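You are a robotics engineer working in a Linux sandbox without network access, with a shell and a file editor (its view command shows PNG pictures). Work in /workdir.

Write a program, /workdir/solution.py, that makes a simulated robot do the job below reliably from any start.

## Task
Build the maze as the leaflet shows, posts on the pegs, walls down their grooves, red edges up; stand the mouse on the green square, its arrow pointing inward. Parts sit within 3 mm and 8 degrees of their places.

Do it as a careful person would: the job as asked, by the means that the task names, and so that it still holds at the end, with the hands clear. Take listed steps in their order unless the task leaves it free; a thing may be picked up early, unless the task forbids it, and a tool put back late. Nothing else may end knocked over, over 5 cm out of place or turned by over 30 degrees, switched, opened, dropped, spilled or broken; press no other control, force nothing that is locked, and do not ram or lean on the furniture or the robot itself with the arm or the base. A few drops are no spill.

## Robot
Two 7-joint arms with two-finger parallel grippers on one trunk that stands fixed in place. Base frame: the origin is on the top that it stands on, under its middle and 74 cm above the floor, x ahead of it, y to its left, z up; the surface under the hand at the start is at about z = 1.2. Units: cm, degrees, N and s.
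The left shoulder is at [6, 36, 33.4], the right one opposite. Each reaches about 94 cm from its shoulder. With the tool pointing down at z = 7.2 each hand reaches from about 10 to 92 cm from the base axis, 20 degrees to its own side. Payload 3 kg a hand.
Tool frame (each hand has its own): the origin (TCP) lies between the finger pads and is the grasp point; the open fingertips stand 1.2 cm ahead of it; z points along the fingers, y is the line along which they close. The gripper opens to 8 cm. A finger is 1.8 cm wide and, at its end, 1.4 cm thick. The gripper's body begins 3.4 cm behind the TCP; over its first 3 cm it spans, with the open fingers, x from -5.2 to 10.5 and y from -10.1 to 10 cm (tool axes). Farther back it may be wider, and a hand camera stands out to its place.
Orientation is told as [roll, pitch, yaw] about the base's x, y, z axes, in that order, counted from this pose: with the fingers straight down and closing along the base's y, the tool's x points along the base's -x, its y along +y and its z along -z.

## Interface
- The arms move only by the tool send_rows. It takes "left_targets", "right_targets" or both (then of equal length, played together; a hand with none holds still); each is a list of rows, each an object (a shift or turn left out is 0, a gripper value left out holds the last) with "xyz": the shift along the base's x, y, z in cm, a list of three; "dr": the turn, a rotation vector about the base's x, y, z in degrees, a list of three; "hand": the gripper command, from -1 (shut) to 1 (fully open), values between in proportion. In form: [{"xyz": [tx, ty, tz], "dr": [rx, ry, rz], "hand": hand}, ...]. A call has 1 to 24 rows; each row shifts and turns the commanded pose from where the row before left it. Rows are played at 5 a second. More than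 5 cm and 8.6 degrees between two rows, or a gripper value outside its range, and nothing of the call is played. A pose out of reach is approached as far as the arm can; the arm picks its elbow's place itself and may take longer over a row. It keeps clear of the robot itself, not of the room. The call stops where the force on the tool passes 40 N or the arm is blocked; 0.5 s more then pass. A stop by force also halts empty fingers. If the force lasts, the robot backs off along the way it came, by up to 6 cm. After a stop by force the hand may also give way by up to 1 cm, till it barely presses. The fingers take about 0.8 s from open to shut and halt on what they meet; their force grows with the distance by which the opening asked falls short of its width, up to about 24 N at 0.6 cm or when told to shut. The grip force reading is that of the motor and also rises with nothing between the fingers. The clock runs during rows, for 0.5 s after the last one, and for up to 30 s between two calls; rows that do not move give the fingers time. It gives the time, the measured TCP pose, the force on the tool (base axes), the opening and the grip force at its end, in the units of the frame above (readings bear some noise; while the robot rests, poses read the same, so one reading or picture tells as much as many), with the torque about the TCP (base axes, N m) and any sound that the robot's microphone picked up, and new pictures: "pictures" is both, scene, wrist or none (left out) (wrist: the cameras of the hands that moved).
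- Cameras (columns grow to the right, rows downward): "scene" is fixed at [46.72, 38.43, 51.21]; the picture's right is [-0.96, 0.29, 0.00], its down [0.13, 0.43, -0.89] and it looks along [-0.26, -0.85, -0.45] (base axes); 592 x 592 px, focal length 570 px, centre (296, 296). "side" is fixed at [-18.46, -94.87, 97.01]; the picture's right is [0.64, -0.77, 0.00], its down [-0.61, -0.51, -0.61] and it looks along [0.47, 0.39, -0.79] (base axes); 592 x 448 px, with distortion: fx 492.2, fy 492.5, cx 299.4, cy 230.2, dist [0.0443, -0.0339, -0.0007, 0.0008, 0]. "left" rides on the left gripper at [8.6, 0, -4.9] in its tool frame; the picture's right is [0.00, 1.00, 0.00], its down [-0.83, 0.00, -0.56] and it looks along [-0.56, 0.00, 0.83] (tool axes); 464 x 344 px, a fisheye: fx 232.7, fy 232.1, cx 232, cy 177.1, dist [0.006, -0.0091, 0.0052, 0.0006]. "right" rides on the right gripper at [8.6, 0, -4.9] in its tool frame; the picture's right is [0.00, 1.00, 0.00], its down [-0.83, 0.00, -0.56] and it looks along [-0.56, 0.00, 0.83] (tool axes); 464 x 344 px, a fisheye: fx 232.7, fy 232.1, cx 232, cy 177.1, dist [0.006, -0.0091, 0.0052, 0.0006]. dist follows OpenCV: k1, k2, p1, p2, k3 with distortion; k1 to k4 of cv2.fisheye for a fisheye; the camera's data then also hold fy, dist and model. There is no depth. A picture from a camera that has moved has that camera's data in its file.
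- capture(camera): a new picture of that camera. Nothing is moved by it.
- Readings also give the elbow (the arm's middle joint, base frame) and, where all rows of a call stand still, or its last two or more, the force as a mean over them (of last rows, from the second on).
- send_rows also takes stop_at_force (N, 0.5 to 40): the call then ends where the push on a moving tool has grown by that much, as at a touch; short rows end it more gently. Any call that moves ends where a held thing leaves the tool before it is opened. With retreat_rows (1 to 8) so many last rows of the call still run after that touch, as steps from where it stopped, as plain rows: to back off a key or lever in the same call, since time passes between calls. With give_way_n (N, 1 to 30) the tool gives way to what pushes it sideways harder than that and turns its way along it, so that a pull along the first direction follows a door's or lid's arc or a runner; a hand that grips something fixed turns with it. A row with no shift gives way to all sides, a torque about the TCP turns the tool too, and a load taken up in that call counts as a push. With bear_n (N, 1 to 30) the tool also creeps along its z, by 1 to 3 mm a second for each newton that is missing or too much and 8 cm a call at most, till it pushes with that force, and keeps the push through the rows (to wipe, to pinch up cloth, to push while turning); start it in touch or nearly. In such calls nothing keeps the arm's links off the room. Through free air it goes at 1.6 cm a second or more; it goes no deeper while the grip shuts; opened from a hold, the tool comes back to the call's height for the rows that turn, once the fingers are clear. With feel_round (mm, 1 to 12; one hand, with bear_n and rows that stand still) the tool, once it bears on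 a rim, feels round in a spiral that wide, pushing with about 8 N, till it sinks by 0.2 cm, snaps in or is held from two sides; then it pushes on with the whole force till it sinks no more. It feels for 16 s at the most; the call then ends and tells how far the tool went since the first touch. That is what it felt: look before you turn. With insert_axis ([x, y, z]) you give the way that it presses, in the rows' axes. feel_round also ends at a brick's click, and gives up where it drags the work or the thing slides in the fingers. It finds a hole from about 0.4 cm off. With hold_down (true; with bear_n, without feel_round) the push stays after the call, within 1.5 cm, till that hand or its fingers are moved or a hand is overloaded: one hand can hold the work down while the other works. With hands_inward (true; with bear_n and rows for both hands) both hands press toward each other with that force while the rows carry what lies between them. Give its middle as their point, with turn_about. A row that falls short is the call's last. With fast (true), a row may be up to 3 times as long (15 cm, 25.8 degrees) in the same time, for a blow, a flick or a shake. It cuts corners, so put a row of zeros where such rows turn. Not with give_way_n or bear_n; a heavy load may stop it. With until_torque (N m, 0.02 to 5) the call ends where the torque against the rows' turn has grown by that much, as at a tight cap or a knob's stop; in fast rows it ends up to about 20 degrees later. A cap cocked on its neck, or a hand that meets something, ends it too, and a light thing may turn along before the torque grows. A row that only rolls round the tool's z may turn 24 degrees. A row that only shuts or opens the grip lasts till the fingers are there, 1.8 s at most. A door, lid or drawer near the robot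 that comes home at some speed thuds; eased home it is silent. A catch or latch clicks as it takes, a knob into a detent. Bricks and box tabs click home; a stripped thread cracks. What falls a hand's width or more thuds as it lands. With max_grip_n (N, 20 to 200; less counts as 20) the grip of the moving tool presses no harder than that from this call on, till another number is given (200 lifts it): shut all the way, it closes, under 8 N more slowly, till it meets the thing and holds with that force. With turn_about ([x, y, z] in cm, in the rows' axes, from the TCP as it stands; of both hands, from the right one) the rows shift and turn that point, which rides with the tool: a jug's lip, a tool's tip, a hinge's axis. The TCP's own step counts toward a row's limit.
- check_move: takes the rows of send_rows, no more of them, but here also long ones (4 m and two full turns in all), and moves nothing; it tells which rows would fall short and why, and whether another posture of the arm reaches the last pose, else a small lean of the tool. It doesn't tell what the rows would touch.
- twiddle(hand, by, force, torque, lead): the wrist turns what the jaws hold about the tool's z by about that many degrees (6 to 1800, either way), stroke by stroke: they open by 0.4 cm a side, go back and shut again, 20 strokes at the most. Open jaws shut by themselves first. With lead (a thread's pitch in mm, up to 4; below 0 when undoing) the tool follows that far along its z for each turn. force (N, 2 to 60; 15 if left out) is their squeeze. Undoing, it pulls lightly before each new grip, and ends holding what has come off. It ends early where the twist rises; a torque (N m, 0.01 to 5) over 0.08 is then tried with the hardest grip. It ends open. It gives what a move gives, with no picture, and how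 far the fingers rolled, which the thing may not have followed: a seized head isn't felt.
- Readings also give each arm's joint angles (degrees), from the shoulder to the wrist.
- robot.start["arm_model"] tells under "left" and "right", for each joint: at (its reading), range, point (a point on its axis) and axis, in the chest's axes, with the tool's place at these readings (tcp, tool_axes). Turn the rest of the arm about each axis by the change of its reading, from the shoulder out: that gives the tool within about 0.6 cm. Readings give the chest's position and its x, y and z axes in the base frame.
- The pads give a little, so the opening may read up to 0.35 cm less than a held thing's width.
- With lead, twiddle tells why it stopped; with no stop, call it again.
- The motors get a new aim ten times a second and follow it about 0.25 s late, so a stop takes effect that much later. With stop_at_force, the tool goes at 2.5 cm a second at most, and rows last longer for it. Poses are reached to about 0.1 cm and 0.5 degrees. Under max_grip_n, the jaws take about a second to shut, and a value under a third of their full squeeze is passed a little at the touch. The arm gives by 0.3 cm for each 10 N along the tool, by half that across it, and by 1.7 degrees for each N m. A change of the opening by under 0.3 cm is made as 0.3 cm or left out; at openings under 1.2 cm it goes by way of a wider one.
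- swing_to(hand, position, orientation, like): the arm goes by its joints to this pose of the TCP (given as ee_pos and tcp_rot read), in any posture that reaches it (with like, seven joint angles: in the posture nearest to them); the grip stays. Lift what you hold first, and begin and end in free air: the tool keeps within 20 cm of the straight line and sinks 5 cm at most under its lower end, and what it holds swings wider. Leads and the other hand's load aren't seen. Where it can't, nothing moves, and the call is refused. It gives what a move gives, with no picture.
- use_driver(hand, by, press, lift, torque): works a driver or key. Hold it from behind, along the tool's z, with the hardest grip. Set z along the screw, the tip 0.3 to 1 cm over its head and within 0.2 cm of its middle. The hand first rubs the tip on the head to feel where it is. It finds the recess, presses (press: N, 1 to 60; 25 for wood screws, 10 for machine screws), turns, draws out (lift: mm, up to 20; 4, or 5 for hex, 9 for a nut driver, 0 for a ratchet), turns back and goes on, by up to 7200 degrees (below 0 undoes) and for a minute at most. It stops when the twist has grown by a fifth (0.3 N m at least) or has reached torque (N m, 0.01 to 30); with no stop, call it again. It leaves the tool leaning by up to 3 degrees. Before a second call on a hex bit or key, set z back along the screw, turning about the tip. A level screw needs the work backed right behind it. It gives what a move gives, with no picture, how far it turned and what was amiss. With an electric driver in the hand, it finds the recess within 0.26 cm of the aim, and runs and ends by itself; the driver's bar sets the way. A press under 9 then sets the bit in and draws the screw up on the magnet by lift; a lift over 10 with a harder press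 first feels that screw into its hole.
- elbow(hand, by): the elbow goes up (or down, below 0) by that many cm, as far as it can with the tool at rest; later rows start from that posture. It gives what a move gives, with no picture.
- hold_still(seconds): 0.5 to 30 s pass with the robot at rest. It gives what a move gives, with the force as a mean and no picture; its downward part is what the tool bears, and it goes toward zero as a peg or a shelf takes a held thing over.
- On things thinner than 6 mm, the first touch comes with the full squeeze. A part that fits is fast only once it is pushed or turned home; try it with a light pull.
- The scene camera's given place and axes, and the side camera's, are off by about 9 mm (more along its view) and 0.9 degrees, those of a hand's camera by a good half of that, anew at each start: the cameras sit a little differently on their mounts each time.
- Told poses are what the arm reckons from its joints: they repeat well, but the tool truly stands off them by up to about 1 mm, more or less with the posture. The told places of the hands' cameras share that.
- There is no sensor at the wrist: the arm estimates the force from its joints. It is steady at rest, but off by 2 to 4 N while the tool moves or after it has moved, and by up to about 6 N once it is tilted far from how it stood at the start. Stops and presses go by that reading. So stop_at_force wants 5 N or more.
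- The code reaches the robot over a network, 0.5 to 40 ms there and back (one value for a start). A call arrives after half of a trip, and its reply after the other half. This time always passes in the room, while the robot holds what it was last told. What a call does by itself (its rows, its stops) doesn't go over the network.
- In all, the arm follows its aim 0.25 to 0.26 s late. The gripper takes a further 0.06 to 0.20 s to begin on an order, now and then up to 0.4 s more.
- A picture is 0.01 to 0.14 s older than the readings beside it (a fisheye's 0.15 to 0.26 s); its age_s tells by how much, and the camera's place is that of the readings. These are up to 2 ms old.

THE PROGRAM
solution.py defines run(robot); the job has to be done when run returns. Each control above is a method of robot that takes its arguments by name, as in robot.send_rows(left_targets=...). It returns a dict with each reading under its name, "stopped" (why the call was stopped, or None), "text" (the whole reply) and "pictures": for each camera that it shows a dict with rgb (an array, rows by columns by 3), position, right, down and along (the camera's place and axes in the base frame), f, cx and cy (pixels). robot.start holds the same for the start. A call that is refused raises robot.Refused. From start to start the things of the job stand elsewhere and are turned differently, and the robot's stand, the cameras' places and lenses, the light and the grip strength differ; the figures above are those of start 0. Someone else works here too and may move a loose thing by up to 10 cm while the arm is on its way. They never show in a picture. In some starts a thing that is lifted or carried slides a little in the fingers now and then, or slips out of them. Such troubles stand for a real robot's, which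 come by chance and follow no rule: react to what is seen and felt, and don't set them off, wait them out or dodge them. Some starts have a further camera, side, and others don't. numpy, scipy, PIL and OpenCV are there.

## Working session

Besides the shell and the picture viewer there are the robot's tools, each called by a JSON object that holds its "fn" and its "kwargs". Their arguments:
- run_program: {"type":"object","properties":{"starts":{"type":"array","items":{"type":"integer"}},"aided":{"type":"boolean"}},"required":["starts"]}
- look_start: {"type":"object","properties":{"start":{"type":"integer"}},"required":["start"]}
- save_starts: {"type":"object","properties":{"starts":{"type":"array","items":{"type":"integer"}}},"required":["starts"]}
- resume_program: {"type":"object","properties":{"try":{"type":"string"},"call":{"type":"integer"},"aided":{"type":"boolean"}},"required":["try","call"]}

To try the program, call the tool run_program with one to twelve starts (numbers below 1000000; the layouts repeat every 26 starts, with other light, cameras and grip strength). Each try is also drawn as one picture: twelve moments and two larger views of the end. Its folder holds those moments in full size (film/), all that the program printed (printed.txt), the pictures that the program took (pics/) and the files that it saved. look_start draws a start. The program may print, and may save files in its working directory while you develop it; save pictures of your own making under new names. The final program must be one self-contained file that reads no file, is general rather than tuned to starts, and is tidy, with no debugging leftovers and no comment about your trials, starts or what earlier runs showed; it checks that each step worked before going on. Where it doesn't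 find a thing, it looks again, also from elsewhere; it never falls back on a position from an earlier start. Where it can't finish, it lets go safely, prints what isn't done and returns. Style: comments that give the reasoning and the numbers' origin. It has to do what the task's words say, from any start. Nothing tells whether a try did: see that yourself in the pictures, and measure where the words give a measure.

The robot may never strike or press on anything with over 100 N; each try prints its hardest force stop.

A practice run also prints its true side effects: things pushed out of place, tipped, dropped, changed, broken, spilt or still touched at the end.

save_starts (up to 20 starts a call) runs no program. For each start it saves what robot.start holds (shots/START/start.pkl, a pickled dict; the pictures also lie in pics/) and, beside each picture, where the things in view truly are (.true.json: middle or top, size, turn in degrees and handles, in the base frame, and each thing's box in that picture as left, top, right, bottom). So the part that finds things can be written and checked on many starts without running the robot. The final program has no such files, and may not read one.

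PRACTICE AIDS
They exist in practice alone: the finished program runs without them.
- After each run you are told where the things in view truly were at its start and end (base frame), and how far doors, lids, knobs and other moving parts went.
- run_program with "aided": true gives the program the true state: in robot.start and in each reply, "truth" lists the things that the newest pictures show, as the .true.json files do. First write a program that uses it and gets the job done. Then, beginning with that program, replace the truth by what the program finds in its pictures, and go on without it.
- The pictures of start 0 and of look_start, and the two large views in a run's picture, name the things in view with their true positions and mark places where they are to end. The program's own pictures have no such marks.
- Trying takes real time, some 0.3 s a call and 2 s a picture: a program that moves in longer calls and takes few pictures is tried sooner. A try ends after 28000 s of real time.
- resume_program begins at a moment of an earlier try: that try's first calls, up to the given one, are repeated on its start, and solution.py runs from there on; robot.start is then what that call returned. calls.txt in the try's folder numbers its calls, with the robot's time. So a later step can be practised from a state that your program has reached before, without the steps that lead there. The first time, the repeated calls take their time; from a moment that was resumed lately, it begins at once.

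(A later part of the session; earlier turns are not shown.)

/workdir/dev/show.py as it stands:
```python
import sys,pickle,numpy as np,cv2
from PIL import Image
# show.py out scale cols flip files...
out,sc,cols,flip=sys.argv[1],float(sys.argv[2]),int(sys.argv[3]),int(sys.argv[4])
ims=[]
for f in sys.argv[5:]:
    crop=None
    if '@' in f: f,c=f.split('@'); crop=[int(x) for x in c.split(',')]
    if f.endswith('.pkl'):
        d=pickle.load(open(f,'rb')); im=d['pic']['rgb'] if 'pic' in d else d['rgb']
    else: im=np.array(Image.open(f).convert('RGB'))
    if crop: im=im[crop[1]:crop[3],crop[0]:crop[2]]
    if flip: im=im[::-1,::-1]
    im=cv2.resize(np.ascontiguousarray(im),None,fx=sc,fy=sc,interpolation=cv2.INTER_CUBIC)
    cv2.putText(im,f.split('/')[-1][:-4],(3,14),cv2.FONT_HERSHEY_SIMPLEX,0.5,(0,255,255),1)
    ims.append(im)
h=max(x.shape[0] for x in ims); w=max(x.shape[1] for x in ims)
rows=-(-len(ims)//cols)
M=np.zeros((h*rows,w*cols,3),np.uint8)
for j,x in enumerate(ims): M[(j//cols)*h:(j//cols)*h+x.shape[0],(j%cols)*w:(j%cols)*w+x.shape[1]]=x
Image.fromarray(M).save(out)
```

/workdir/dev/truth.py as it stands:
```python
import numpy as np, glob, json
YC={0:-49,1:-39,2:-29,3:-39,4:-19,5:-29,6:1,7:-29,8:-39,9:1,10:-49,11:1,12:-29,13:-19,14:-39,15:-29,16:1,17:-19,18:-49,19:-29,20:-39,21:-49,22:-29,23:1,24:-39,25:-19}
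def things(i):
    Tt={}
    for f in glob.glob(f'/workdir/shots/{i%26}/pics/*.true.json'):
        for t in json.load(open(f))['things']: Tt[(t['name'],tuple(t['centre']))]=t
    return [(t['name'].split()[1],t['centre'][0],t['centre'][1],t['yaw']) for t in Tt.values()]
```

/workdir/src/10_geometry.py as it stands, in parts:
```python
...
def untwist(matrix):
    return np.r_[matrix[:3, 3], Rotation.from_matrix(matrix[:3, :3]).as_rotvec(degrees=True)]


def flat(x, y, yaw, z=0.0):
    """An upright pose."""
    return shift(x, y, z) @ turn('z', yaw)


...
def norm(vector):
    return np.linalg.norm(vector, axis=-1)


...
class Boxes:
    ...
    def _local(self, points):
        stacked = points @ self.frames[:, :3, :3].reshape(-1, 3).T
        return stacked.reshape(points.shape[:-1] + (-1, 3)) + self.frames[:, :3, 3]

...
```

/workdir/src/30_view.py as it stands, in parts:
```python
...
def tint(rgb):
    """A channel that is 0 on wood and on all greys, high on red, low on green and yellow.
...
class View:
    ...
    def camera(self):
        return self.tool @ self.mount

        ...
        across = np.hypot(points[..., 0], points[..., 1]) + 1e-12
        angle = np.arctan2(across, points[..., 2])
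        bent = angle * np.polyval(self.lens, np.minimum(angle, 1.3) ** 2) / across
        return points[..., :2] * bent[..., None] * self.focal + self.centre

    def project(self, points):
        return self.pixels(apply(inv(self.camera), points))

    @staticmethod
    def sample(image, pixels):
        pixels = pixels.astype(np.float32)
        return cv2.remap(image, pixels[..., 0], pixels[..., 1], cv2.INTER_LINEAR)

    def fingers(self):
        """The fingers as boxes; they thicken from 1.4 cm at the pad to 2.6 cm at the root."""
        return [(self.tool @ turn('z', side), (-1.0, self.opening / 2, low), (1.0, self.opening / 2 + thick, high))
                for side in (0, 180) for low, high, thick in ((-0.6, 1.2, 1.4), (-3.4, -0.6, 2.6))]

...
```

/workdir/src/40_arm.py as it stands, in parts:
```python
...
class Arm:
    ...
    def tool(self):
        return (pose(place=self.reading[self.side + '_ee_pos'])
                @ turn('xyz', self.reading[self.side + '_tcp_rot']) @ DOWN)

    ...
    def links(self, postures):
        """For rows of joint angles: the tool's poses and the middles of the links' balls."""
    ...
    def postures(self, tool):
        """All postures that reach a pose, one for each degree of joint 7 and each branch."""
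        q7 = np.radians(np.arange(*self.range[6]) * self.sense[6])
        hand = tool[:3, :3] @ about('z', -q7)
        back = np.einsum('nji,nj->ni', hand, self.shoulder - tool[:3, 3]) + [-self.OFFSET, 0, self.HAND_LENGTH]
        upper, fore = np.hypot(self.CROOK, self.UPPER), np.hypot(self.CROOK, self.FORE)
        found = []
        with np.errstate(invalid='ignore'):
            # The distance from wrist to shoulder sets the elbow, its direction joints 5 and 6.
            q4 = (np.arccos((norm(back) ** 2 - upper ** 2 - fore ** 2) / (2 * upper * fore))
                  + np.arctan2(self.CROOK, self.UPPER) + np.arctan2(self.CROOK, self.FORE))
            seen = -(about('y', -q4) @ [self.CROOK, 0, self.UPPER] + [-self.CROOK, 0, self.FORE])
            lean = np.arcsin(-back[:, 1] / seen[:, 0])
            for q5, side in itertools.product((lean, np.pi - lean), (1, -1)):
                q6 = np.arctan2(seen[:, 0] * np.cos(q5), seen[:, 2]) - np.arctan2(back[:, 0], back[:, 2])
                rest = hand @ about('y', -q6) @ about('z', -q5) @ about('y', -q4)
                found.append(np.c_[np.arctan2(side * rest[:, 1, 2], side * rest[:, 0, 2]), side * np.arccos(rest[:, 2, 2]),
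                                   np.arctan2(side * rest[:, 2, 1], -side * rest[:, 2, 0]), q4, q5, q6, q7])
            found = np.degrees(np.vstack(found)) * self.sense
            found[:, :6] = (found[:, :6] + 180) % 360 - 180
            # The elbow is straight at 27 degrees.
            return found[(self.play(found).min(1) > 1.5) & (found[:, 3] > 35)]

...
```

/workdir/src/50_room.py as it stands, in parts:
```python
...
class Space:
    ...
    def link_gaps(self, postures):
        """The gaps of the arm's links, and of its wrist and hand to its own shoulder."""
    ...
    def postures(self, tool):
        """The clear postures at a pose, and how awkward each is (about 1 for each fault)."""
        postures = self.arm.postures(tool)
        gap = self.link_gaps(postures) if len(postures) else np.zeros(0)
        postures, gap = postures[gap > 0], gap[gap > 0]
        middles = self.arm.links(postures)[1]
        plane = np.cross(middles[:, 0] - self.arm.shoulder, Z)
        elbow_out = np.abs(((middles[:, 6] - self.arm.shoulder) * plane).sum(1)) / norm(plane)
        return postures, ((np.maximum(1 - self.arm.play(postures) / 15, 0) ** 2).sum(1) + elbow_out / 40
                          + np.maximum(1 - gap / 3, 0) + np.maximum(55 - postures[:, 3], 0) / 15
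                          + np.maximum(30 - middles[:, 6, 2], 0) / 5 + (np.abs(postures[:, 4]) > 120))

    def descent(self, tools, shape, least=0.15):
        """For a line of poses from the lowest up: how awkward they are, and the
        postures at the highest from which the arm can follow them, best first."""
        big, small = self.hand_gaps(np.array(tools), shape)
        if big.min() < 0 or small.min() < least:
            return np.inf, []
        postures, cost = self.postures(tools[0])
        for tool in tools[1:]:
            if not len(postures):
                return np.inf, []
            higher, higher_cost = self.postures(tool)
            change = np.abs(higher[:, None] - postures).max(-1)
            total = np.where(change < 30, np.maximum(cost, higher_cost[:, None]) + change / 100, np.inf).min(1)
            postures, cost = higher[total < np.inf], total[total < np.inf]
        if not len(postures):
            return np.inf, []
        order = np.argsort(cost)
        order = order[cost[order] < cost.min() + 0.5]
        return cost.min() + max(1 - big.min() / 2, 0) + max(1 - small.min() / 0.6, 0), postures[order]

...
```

View /workdir/start0/pics/000_side.png

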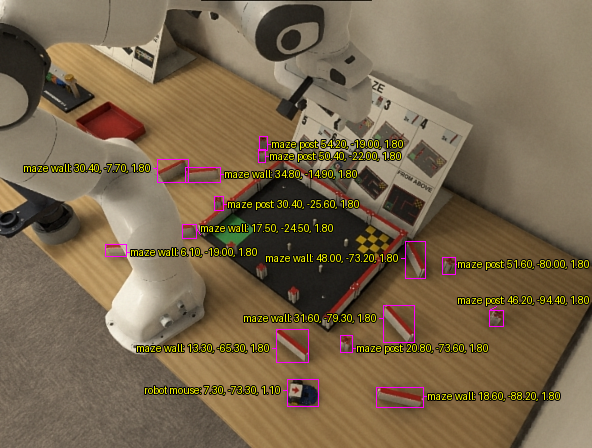

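View /workdir/start0/pics/000_scene.png

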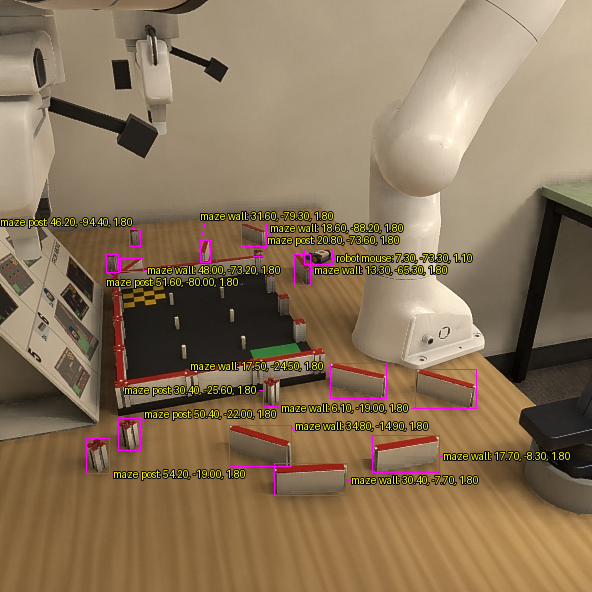

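```bash
cd /workdir && python - <<'E'
import re
s=open('src/40_arm.py').read()
s=s.replace("back = np.einsum('nji,nj->ni', hand, self.shoulder - tool[:3, 3]) + [-self.OFFSET, 0, self.HAND_LENGTH]","back = (self.shoulder - tool[:3, 3]) @ hand + [-self.OFFSET, 0, self.HAND_LENGTH]")
open('src/40_arm.py','w').write(s)
E
cat > dev/lib.py <<'E'
import glob, pickle, numpy as np
from PIL import Image
def load(upto='99'):
    g={'log':lambda *a:None,'note':print,'keep':lambda *a:None}
    fs=[f for f in sorted(glob.glob('/workdir/src/*.py')) if f.split('/')[-1][:2]<=upto and 'dev' not in f.split('/')[-1]]
    src=''.join(open(f).read() for f in fs)
    open('/tmp/sol_lib.py','w').write(src)
    exec(compile(src,'/tmp/sol_lib.py','exec'),g)
    return g
E
cat > dev/t3.py <<'E'
import sys; sys.path.insert(0,'dev')
from lib import *
G=load('50'); globals().update(G)
import time
class Rb: pass
r=Rb(); r.start=pickle.load(open('shots/0/start.pkl','rb'))
for side in ('right','left'):
    a=Arm(r,side)
    print(a.shoulder,a.range.tolist(),a.sense)
    t,m=a.links(a.joints); print(untwist(inv(a.tool)@t[0]).round(2))
    t0=time.time(); Q=a.postures(a.tool); print(len(Q),time.time()-t0)
    T,_=a.links(Q); print(max(norm(untwist(inv(a.tool)@x)) for x in T), np.abs(Q-a.joints).max(1).min())
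E
python dev/t3.py
```

```text
[  6.01 -36.    33.4 ] [[-164.0, 164.0], [-99.0, 99.0], [-164.0, 164.0], [6.0, 174.0], [-164.0, 164.0], [-33.0, 179.0], [-209.0, 119.0]] [1. 1. 1. 1. 1. 1. 1.]
[-0.02 -0.03 -0.01  0.02  0.01 -0.09]
212 0.0009520053863525391
9.628138470605758e-14 0.2114503825536751
[ 6.01 36.   33.4 ] [[-164.0, 164.0], [-99.0, 99.0], [-164.0, 164.0], [6.0, 174.0], [-164.0, 164.0], [-33.0, 179.0], [-209.0, 119.0]] [-1.  1. -1.  1. -1.  1. -1.]
[ 0.01 -0.02  0.01 -0.03  0.02  0.05]
106 0.0009377002716064453
1.0272992666087323e-13 1.882059393967694
```

```bash
cd /workdir && python - <<'E'
s=open('src/50_room.py').read()
s=s.replace("""        gap = self.link_gaps(postures) if len(postures) else np.zeros(0)
        postures, gap = postures[gap > 0], gap[gap > 0]
""","""        gap = self.link_gaps(postures)
        postures, gap = postures[gap > 0], gap[gap > 0]
""")
s=s.replace("""            if not len(postures):
                return np.inf, []
            higher, higher_cost""","""            higher, higher_cost""")
s=s.replace("change / 100, np.inf).min(1)","change / 100, np.inf).min(1, initial=np.inf)")
open('src/50_room.py','w').write(s)
s=open('src/10_geometry.py').read()
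s=s.replace("stacked.reshape(points.shape[:-1] + (-1, 3))","stacked.reshape(points.shape[:-1] + (len(self.list), 3))")
open('src/10_geometry.py','w').write(s)
E
timeout 550 python dev/feas.py
```

```text
0 wall [ 17.5 -24.5] 141 level 1 (np.float64(2.56), 'left', (-22, -3, 0, 0), 0, [73.0, 41.0, 2.0, 88.0, 12.0, 69.0, -151.0])
2 post [10.6 -3.2] -163 level 2 (np.float64(4.14), 'left', (40, 0, 0, -40), 180, [80.0, 13.0, -9.0, 138.0, 35.0, 63.0, 23.0])
2 wall [ 17.3 -31.3] -100 level 2 (np.float64(6.59), 'right', (-15, 0, 15, -40), 0, [41.0, 3.0, 14.0, 167.0, 158.0, -30.0, 38.0])
2 wall [ 13. -48.] -165 level 2 (np.float64(4.85), 'right', (40, 0, 0, -40), 180, [78.0, 85.0, -82.0, 172.0, 60.0, 99.0, -69.0])
3 wall [64.6 -8.7] 9 level 2 (np.float64(3.02), 'right', (0, 0, -26, 0), 0, [28.0, 38.0, 3.0, 95.0, -30.0, 61.0, 40.0])
3 wall [ 57.9 -17.7] 27 level 2 (inf,)
4 wall [14.7  1.8] -85 level 1 (np.float64(2.69), 'right', (36, 3, 0, 0), 180, [70.0, 19.0, 12.0, 127.0, -12.0, 70.0, -5.0])
4 mouse [ 57.9 -44.4] -169 level 1 (np.float64(2.06), 'right', (48, 0, 0, 0), 90, [-18.0, 31.0, -4.0, 112.0, 43.0, 74.0, 31.0])
5 post [53.5 -5. ] 71 level 2 (np.float64(2.33), 'left', (-15, 0, 0, 20), 180, [45.0, 28.0, -5.0, 116.0, 29.0, 29.0, -73.0])
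5 wall [ 12.1 -23.7] 137 level 2 (np.float64(3.23), 'left', (-15, -3, -15, 0), 180, [75.0, 22.0, 8.0, 134.0, -19.0, 3.0, 60.0])
5 wall [ 17.8 -46.8] -125 level 1 (np.float64(3.53), 'right', (48, 3, 0, 0), 0, [27.0, 82.0, -87.0, 169.0, 75.0, 128.0, -21.0])
6 post [ 9.6 24.1] -96 level 1 (np.float64(3.4), 'left', (48, 0, 0, 0), 0, [-28.0, 85.0, 83.0, 166.0, -61.0, 118.0, 49.0])
8 wall [ 17.4 -47.5] -42 level 0 (np.float64(3.14), 'right', (-10, 0, 0, 0), 180, [53.0, -15.0, -89.0, 163.0, 153.0, -30.0, 33.0])
9 wall [21.1 41.5] 172 level 0 (np.float64(2.91), 'left', (-10, -1.8, 0, 0), 0, [-87.0, 12.0, 83.0, 161.0, 153.0, -30.0, 14.0])
9 wall [64.4 28.3] 69 level 2 (np.float64(3.46), 'left', (-15, 0, 26, 0), 180, [12.0, 23.0, -4.0, 125.0, 68.0, 24.0, -168.0])
11 wall [16.6 28.5] 76 level 1 (np.float64(2.82), 'right', (24, 3, 0, 0), 180, [91.0, 27.0, -9.0, 127.0, 10.0, 3.0, -182.0])
12 wall [ 58.5 -54.1] 31 level 1 (np.float64(1.83), 'right', (0, -3, 0, 0), 0, [-28.0, 18.0, 6.0, 130.0, -3.0, 32.0, -50.0])
13 post [8.8 7.2] 137 level 2 (np.float64(2.83), 'right', (-15, 0, 15, 0), 90, [14.0, 43.0, 73.0, 132.0, -45.0, 69.0, -105.0])
13 wall [  9.  -50.5] 162 level 0 (np.float64(4.31), 'right', (12, 1.8, 0, 0), 180, [28.0, 23.0, -99.0, 165.0, -152.0, -28.0, 99.0])
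14 post [ 11.  -25.2] -166 level 1 (np.float64(1.69), 'left', (36, 0, 0, 0), 180, [84.0, 31.0, -6.0, 111.0, 54.0, 52.0, 53.0])
16 wall [16.8 35. ] -98 level 2 (np.float64(5.54), 'right', (-15, -3, 15, 40), 180, [28.0, 66.0, 64.0, 92.0, -43.0, 55.0, -22.0])
17 wall [31.7  3.1] 14 level 2 (np.float64(3.77), 'right', (-15, -3, 0, 40), 180, [59.0, 18.0, -4.0, 128.0, 2.0, 49.0, -181.0])
19 wall [4.  6.9] -178 level 2 (inf,)
22 post [58.7 -3.9] -30 level 2 (np.float64(3.49), 'right', (20, 0, -15, 20), 90, [33.0, 32.0, 4.0, 107.0, -34.0, 52.0, -17.0])
22 wall [16.7 -1.5] -89 level 1 (np.float64(2.44), 'left', (24, 3, 0, 0), 0, [83.0, 12.0, -6.0, 136.0, -4.0, 55.0, -9.0])
22 wall [  2.9 -51.8] -165 level 2 (np.float64(4.55), 'right', (-15, 0, 26, 0), 180, [17.0, 84.0, -89.0, 171.0, 68.0, 104.0, -167.0])
23 wall [ 8.4 21. ] 33 level 2 (np.float64(2.76), 'right', (0, 0, 26, 0), 0, [95.0, 21.0, -5.0, 130.0, 66.0, 17.0, -4.0])
24 wall [ 65.2 -11.7] -19 level 2 (np.float64(3.81), 'left', (-15, -3, 0, -40), 0, [43.0, 42.0, -5.0, 94.0, 15.0, 31.0, -31.0])
24 wall [ 23.3 -61.3] -177 level 2 (np.float64(4.0), 'right', (0, 3, 0, 40), 0, [58.0, 47.0, -97.0, 169.0, 73.0, 50.0, 29.0])
82.69420218467712
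```

```bash
cd /workdir && python - <<'E'
import pickle,sys
sys.path.insert(0,'dev')
from truth import *
for i in range(26):
    s=pickle.load(open(f'shots/{i}/start.pkl','rb'))
    print(i,YC[i],'R',s['right_ee_pos'],s['right_tcp_rot'],'L',s['left_ee_pos'],s['left_tcp_rot'],list(s['pictures']))
E
python dev/show.py view/a.png 1 4 0 $(for i in 0 1 2 4 6 24; do echo shots/$i/pics/*right.png shots/$i/pics/*left.png; done)
```

```text
0 -49 R [41.09, -49.05, 36.4] [0.0, 0.0, 0.0] L [54.44, -10.36, 35.05] [0.0, 0.0, 0.1] ['scene', 'right', 'left', 'side']
1 -39 R [6.89, -77.98, 35.46] [0.0, 0.0, 0.0] L [58.43, -8.28, 33.21] [0.0, 0.1, 0.1] ['scene', 'right', 'left', 'side']
2 -29 R [19.24, -75.87, 25.66] [0.0, 0.0, 0.0] L [57.85, -11.38, 25.73] [-0.1, 0.0, 0.0] ['scene', 'right', 'left', 'side']
3 -39 R [38.65, -53.54, 36.07] [0.0, 0.0, 0.1] L [55.49, -7.75, 32.54] [0.0, 0.0, 0.0] ['scene', 'right', 'left', 'side']
4 -19 R [47.93, -49.94, 26.35] [0.0, 0.0, 0.1] L [53.24, -1.18, 35.45] [0.0, 0.0, 0.0] ['scene', 'right', 'left', 'side']
5 -29 R [40.17, -50.14, 30.2] [0.0, 0.0, 0.0] L [56.12, -0.75, 31.57] [0.0, 0.0, 0.1] ['scene', 'right', 'left', 'side']
6 1 R [55.34, -22.38, 29.45] [0.0, -0.1, 0.1] L [58.05, 22.95, 33.55] [0.1, 0.0, -0.3] ['scene', 'right', 'left', 'side']
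7 -29 R [34.8, -43.99, 35.44] [0.0, -0.1, -0.2] L [64.72, -8.07, 27.18] [0.0, 0.0, 0.0] ['scene', 'right', 'left', 'side']
8 -39 R [19.24, -75.82, 26.73] [0.0, 0.0, 0.0] L [58.8, -9.63, 31.36] [0.0, 0.0, 0.1] ['scene', 'right', 'left', 'side']
9 1 R [60.26, -9.13, 31.99] [0.0, 0.0, 0.0] L [52.48, 32.34, 32.38] [0.0, 0.0, 0.0] ['scene', 'right', 'left', 'side']
10 -49 R [6.91, -77.96, 32.31] [0.0, 0.0, 0.0] L [59.18, -4.72, 34.53] [0.0, 0.0, 0.0] ['scene', 'right', 'left', 'side']
11 1 R [62.36, -22.78, 26.27] [0.0, -0.1, 0.0] L [60.02, 26.42, 34.39] [0.0, 0.0, 0.0] ['scene', 'right', 'left', 'side']
12 -29 R [40.43, -53.65, 26.53] [0.1, 0.0, -0.1] L [53.2, -6.02, 30.86] [0.0, 0.0, 0.1] ['scene', 'right', 'left', 'side']
13 -19 R [45.35, -53.02, 33.05] [0.0, 0.0, 0.0] L [57.26, -10.73, 35.74] [0.0, 0.0, 0.0] ['scene', 'right', 'left', 'side']
14 -39 R [6.84, -77.95, 30.91] [-0.1, 0.0, -0.1] L [58.35, -6.98, 30.86] [0.0, 0.0, 0.0] ['scene', 'right', 'left', 'side']
15 -29 R [30.7, -44.77, 32.1] [0.0, 0.0, -0.1] L [53.17, -4.09, 30.83] [0.1, -0.1, 0.0] ['scene', 'right', 'left', 'side']
16 1 R [69.43, -35.97, 29.82] [0.0, 0.0, 0.0] L [55.29, 27.8, 29.84] [0.0, 0.0, -0.1] ['scene', 'right', 'left', 'side']
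17 -19 R [57.33, -36.01, 24.09] [0.0, 0.0, 0.0] L [54.28, -7.18, 36.38] [0.0, 0.0, 0.1] ['scene', 'right', 'left', 'side']
18 -49 R [6.95, -77.96, 32.32] [0.0, 0.0, 0.1] L [54.92, -10.83, 30.97] [0.0, 0.0, 0.1] ['scene', 'right', 'left', 'side']
19 -29 R [6.87, -77.99, 34.72] [0.0, 0.0, 0.0] L [53.01, -3.58, 28.81] [0.0, 0.0, 0.0] ['scene', 'right', 'left', 'side']
20 -39 R [39.75, -41.38, 34.49] [0.0, 0.0, 0.0] L [52.94, -9.4, 30.12] [0.0, 0.0, 0.0] ['scene', 'right', 'left', 'side']
21 -49 R [6.92, -77.97, 25.78] [0.0, 0.0, 0.1] L [62.55, -8.4, 27.53] [0.0, 0.0, 0.0] ['scene', 'right', 'left', 'side']
22 -29 R [40.82, -50.79, 33.81] [0.0, 0.0, 0.1] L [55.63, -6.41, 35.0] [0.0, 0.0, 0.0] ['scene', 'right', 'left', 'side']
23 1 R [60.64, -13.17, 29.41] [0.0, 0.0, 0.0] L [57.47, 39.67, 33.3] [0.0, 0.1, 0.0] ['scene', 'right', 'left', 'side']
24 -39 R [40.79, -50.91, 36.45] [-0.1, -0.1, -0.1] L [48.5, -1.44, 36.08] [0.0, 0.0, 0.0] ['scene', 'right', 'left', 'side']
25 -19 R [39.88, -35.35, 29.28] [0.0, 0.0, 0.0] L [62.64, -7.51, 26.63] [0.0, 0.0, 0.0] ['scene', 'right', 'left', 'side']
```

View /workdir/view/a.png

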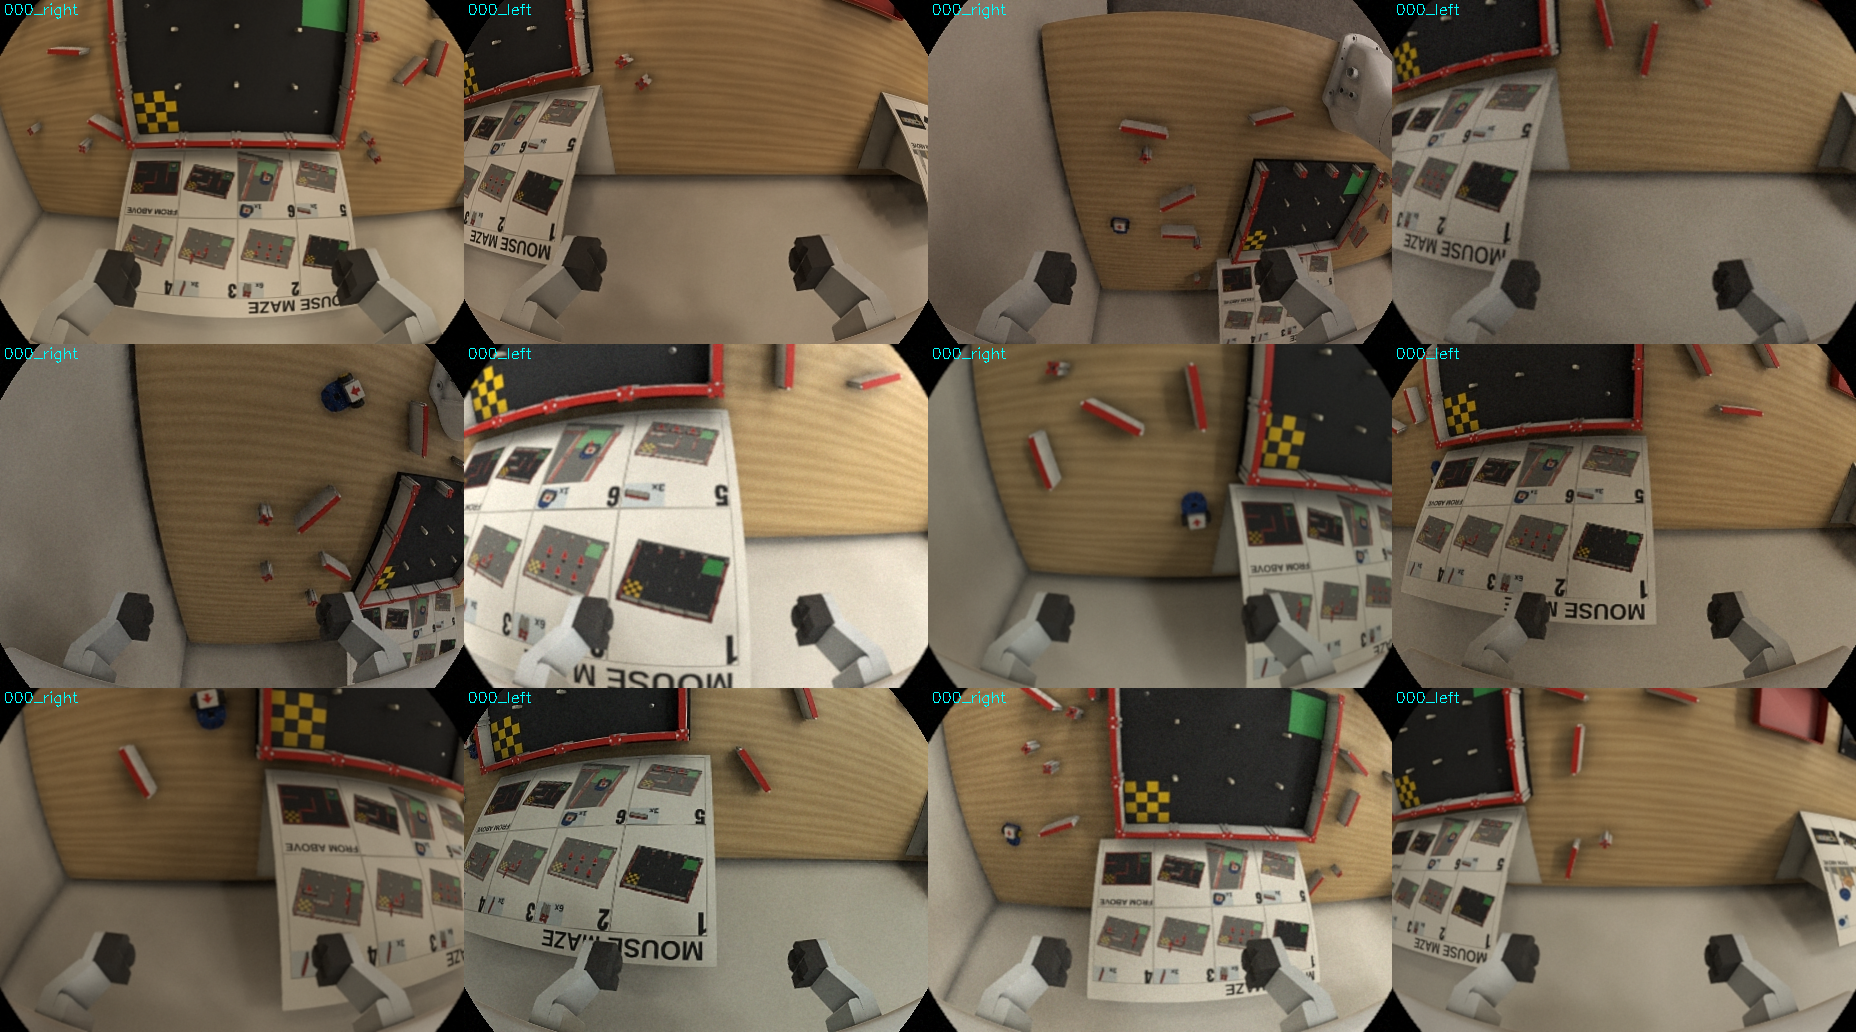

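```bash
cd /workdir && python - <<'E'
s=open('src/30_view.py').read()
s=s.replace('''    @staticmethod
    def sample(image, pixels):''','''    def onto(self, pixels, height):
        """Where the rays of these pixels meet a level plane."""
        bent = (np.asarray(pixels) - self.centre) / self.focal
        radius = angle = norm(bent) + 1e-12
        for _ in range(4):
            angle = radius / np.polyval(self.lens, np.minimum(angle, 1.3) ** 2)
        rays = np.concatenate([bent * (np.sin(angle) / radius)[..., None], np.cos(angle)[..., None]], -1)
        rays, eye = rays @ self.camera[:3, :3].T, self.camera[:3, 3]
        return eye + rays * ((height - eye[2]) / np.minimum(rays[..., 2:], -1e-3))

    def patches(self, mask, height):
        """The connected patches of a mask, laid on a level plane: for each its
        pose (x along its length), its length and its width."""
        count, labels, stats, _ = cv2.connectedComponentsWithStats((mask & (self.lit > 0)).astype(np.uint8))
        for label in np.flatnonzero(stats[1:, cv2.CC_STAT_AREA] >= 8) + 1:
            points = self.onto(np.argwhere(labels == label)[:, ::-1], height)[:, :2]
            (x, y), (length, width), yaw = cv2.minAreaRect(points.astype(np.float32))
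            yield flat(x, y, yaw + 90 * (width > length)), max(length, width), min(length, width)

    @staticmethod
    def sample(image, pixels):''')
open('src/30_view.py','w').write(s)
E
cat > src/05_dev.py <<'E'
import pickle as _pickle, time as _time, os as _os #DEV
_N=[0]; _T0=_time.process_time() #DEV
def note(*a): print('  #', *a, flush=True) #DEV
def log(name, arm): #DEV
    r, s = arm.reading, arm.side #DEV
    print(f"    {r['t']:.1f} {s[0]} {name} {r[s+'_ee_pos']} {r[s+'_tcp_rot']} F{r[s+'_wrist_force']} w{r[s+'_grip_width']} g{r[s+'_finger_force']} j{[round(x) for x in r[s+'_joint angles']]}", r['stopped'] or '', r.get('sound') or '', flush=True) #DEV
    if any(w in r['text'] for w in ('thud', 'click', 'crack', 'left the', 'microphone', 'sound', 'heard')): print('    TEXT', r['text'][-400:].replace('\n', ' | ')) #DEV
def keep(view, picture, arm): #DEV
    _N[0] += 1 #DEV
    _pickle.dump({'pic': picture, 'tool': view.tool, 'mount': view.mount, 'opening': view.opening, 'side': arm.side, 'held': arm.held, 'reading': {k: v for k, v in arm.reading.items() if k != 'pictures'}}, open(f'v{_N[0]:03d}.pkl', 'wb')) #DEV
    print(f'  # view v{_N[0]:03d} cpu {_time.process_time()-_T0:.0f}', flush=True) #DEV
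E
cat > dev/build.py <<'E'
import glob,sys
final='final' in sys.argv
extra=[a for a in sys.argv[1:] if a.endswith('.py')]
src=''.join(open(f).read() for f in sorted(glob.glob('/workdir/src/*.py'))+extra)
if final: src=''.join(l for l in src.splitlines(True) if not l.rstrip().endswith('#DEV'))
compile(src,'solution.py','exec')
open('/workdir/solution.py','w').write(src); print(len(src.splitlines()),'lines')
E
cat > dev/t4.py <<'E'
import sys; sys.path.insert(0,'dev')
from lib import *
G=load('50'); globals().update(G)
# colour statistics
for i in range(26):
    s=pickle.load(open(f'shots/{i}/start.pkl','rb'))
    for side in ('right','left'):
        rgb=s['pictures'][side]['rgb']; t=tint(rgb); R,Gc,B=rgb.astype(float).transpose(2,0,1)
        def st(m): return (int(m.sum()),np.median(rgb[m],0).astype(int).tolist(),int(np.median(t[m]))) if m.sum()>30 else None
        print(i,side[0],'red',st(t>np.percentile(t,99.6)),'green',st((t<-30)&(Gc>R*1.2)),'yel',st((t<-20)&(Gc<R)&(B<Gc*.35)),'blue',st((B>R*1.6)&(B>R+20)))
E
python dev/t4.py
```

```text
0 r red (630, [146, 36, 25], 106) green (1612, [64, 120, 64], -101) yel (816, [132, 101, 18], -41) blue None
0 l red (639, [130, 28, 19], 95) green (126, [51, 79, 41], -55) yel (134, [130, 97, 20], -38) blue None
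1 r red (639, [93, 21, 14], 68) green (339, [40, 82, 42], -76) yel (113, [116, 87, 23], -31) blue None
1 l red (639, [114, 25, 19], 92) green (242, [74, 94, 67], -50) yel (389, [113, 89, 22], -32) blue None
2 r red (639, [98, 27, 21], 74) green (49, [71, 91, 66], -43) yel (85, [135, 110, 27], -38) blue (155, [11, 19, 36], 6)
2 l red (638, [186, 49, 41], 156) green (1053, [117, 151, 113], -81) yel (679, [206, 172, 43], -58) blue (41, [58, 72, 105], 12)
3 r red (639, [124, 29, 21], 89) green (1549, [49, 92, 49], -80) yel (793, [125, 96, 19], -37) blue (143, [22, 32, 53], 10)
3 l red (638, [118, 25, 17], 91) green (184, [80, 99, 69], -54) yel (288, [110, 85, 20], -31) blue None
4 r red (638, [129, 32, 26], 105) green (193, [80, 101, 72], -46) yel (774, [144, 117, 29], -40) blue (330, [19, 29, 49], 9)
4 l red (639, [121, 30, 24], 91) green (340, [60, 79, 50], -42) yel (470, [123, 95, 17], -36) blue None
5 r red (639, [126, 29, 22], 98) green (1385, [59, 108, 61], -87) yel (971, [137, 106, 22], -41) blue (244, [21, 32, 55], 10)
5 l red (639, [128, 31, 24], 102) green (352, [85, 110, 77], -56) yel (355, [132, 105, 22], -39) blue None
6 r red (639, [110, 27, 20], 84) green (181, [81, 102, 68], -52) yel (1113, [122, 94, 22], -31) blue (122, [14, 23, 39], 7)
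6 l red (639, [131, 33, 26], 110) green (544, [76, 103, 73], -52) yel (366, [117, 96, 17], -38) blue (54, [27, 37, 51], 6)
7 r red (637, [120, 26, 20], 97) green (1523, [55, 104, 60], -88) yel (638, [134, 107, 20], -42) blue (67, [19, 28, 49], 9)
7 l red (639, [134, 32, 26], 108) green (637, [73, 98, 71], -58) yel (280, [142, 113, 28], -40) blue None
8 r red (639, [108, 28, 21], 88) green (475, [40, 88, 47], -77) yel (201, [116, 95, 22], -32) blue None
8 l red (639, [133, 33, 25], 109) green (387, [92, 119, 86], -59) yel (390, [118, 97, 25], -32) blue None
9 r red (639, [110, 33, 32], 84) green (556, [65, 87, 67], -44) yel (443, [101, 81, 19], -31) blue (56, [24, 32, 52], 8)
9 l red (639, [109, 23, 18], 88) green (238, [56, 72, 53], -39) yel (249, [93, 74, 18], -27) blue None
10 r red (639, [99, 26, 19], 67) green (478, [41, 82, 43], -78) yel (211, [105, 80, 21], -27) blue (62, [19, 27, 47], 8)
10 l red (639, [88, 17, 12], 69) green (72, [33, 57, 29], -37) yel None blue None
11 r red (638, [144, 44, 38], 105) green (334, [99, 126, 87], -63) yel (172, [144, 115, 36], -36) blue None
11 l red (639, [140, 35, 27], 120) green (365, [83, 109, 76], -57) yel (318, [128, 104, 20], -32) blue None
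12 r red (639, [140, 34, 27], 106) green (524, [70, 121, 72], -90) yel (1076, [152, 117, 27], -45) blue (410, [23, 33, 58], 11)
12 l red (639, [137, 31, 23], 107) green (409, [87, 108, 74], -60) yel (373, [152, 115, 21], -44) blue None
13 r red (639, [131, 38, 33], 107) green (384, [78, 117, 85], -55) yel (360, [156, 133, 32], -49) blue (223, [23, 34, 58], 9)
13 l red (639, [141, 40, 36], 111) green (542, [89, 116, 87], -58) yel (802, [143, 116, 28], -40) blue None
14 r red (639, [110, 29, 22], 81) green (384, [48, 97, 54], -78) yel None blue (82, [19, 30, 51], 8)
14 l red (637, [118, 32, 28], 106) green (419, [79, 110, 88], -53) yel (182, [117, 105, 28], -38) blue None
15 r red (639, [134, 31, 23], 101) green (1473, [53, 102, 56], -92) yel (802, [141, 109, 24], -42) blue (80, [24, 31, 50], 10)
15 l red (639, [133, 33, 26], 105) green (398, [78, 99, 71], -53) yel (413, [136, 107, 24], -38) blue None
16 r red (639, [100, 56, 46], 37) green None yel None blue None
16 l red (639, [136, 33, 28], 116) green (481, [74, 98, 73], -51) yel (412, [111, 92, 24], -30) blue None
17 r red (635, [113, 26, 21], 95) green (668, [83, 104, 77], -50) yel (1457, [125, 101, 23], -37) blue None
17 l red (639, [115, 29, 23], 91) green (465, [74, 97, 67], -49) yel (735, [123, 98, 22], -35) blue None
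18 r red (639, [112, 26, 19], 88) green (481, [48, 98, 54], -90) yel (154, [119, 93, 22], -32) blue (90, [17, 26, 45], 7)
18 l red (638, [127, 31, 25], 109) green (222, [82, 108, 81], -52) yel None blue None
19 r red (639, [97, 36, 28], 66) green (306, [45, 94, 52], -75) yel (81, [126, 104, 30], -34) blue (109, [18, 29, 52], 8)
19 l red (637, [149, 38, 31], 121) green (435, [90, 116, 84], -60) yel (459, [151, 122, 27], -43) blue None
20 r red (639, [152, 40, 32], 118) green (2135, [68, 129, 77], -111) yel (715, [143, 112, 22], -43) blue None
20 l red (631, [131, 30, 25], 114) green (441, [84, 112, 85], -57) yel (254, [131, 108, 23], -39) blue None
21 r red (639, [123, 40, 34], 88) green (490, [54, 110, 66], -91) yel (154, [125, 106, 32], -35) blue (344, [21, 39, 71], 10)
21 l red (639, [151, 37, 29], 123) green (187, [63, 99, 62], -66) yel None blue None
22 r red (639, [115, 29, 23], 90) green (1342, [53, 100, 59], -84) yel (933, [125, 99, 24], -37) blue (171, [18, 28, 49], 9)
22 l red (639, [116, 28, 22], 94) green (371, [74, 98, 68], -51) yel (519, [127, 101, 24], -36) blue None
23 r red (639, [138, 36, 31], 111) green (624, [98, 131, 96], -59) yel (507, [138, 113, 28], -42) blue (49, [37, 47, 70], 9)
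23 l red (639, [116, 28, 22], 91) green (176, [59, 79, 56], -46) yel (43, [103, 82, 20], -30) blue None
24 r red (639, [149, 40, 31], 117) green (1859, [62, 120, 67], -98) yel (864, [146, 118, 27], -42) blue (33, [22, 30, 49], 8)
24 l red (639, [135, 32, 24], 107) green (337, [45, 97, 50], -63) yel (242, [111, 89, 25], -28) blue (69, [47, 62, 88], 10)
25 r red (639, [137, 33, 29], 114) green (1907, [63, 113, 74], -94) yel (1105, [146, 120, 26], -45) blue (411, [23, 34, 61], 10)
25 l red (634, [112, 27, 23], 97) green (1139, [72, 97, 73], -52) yel (543, [123, 102, 23], -36) blue (83, [30, 39, 59], 7)
```

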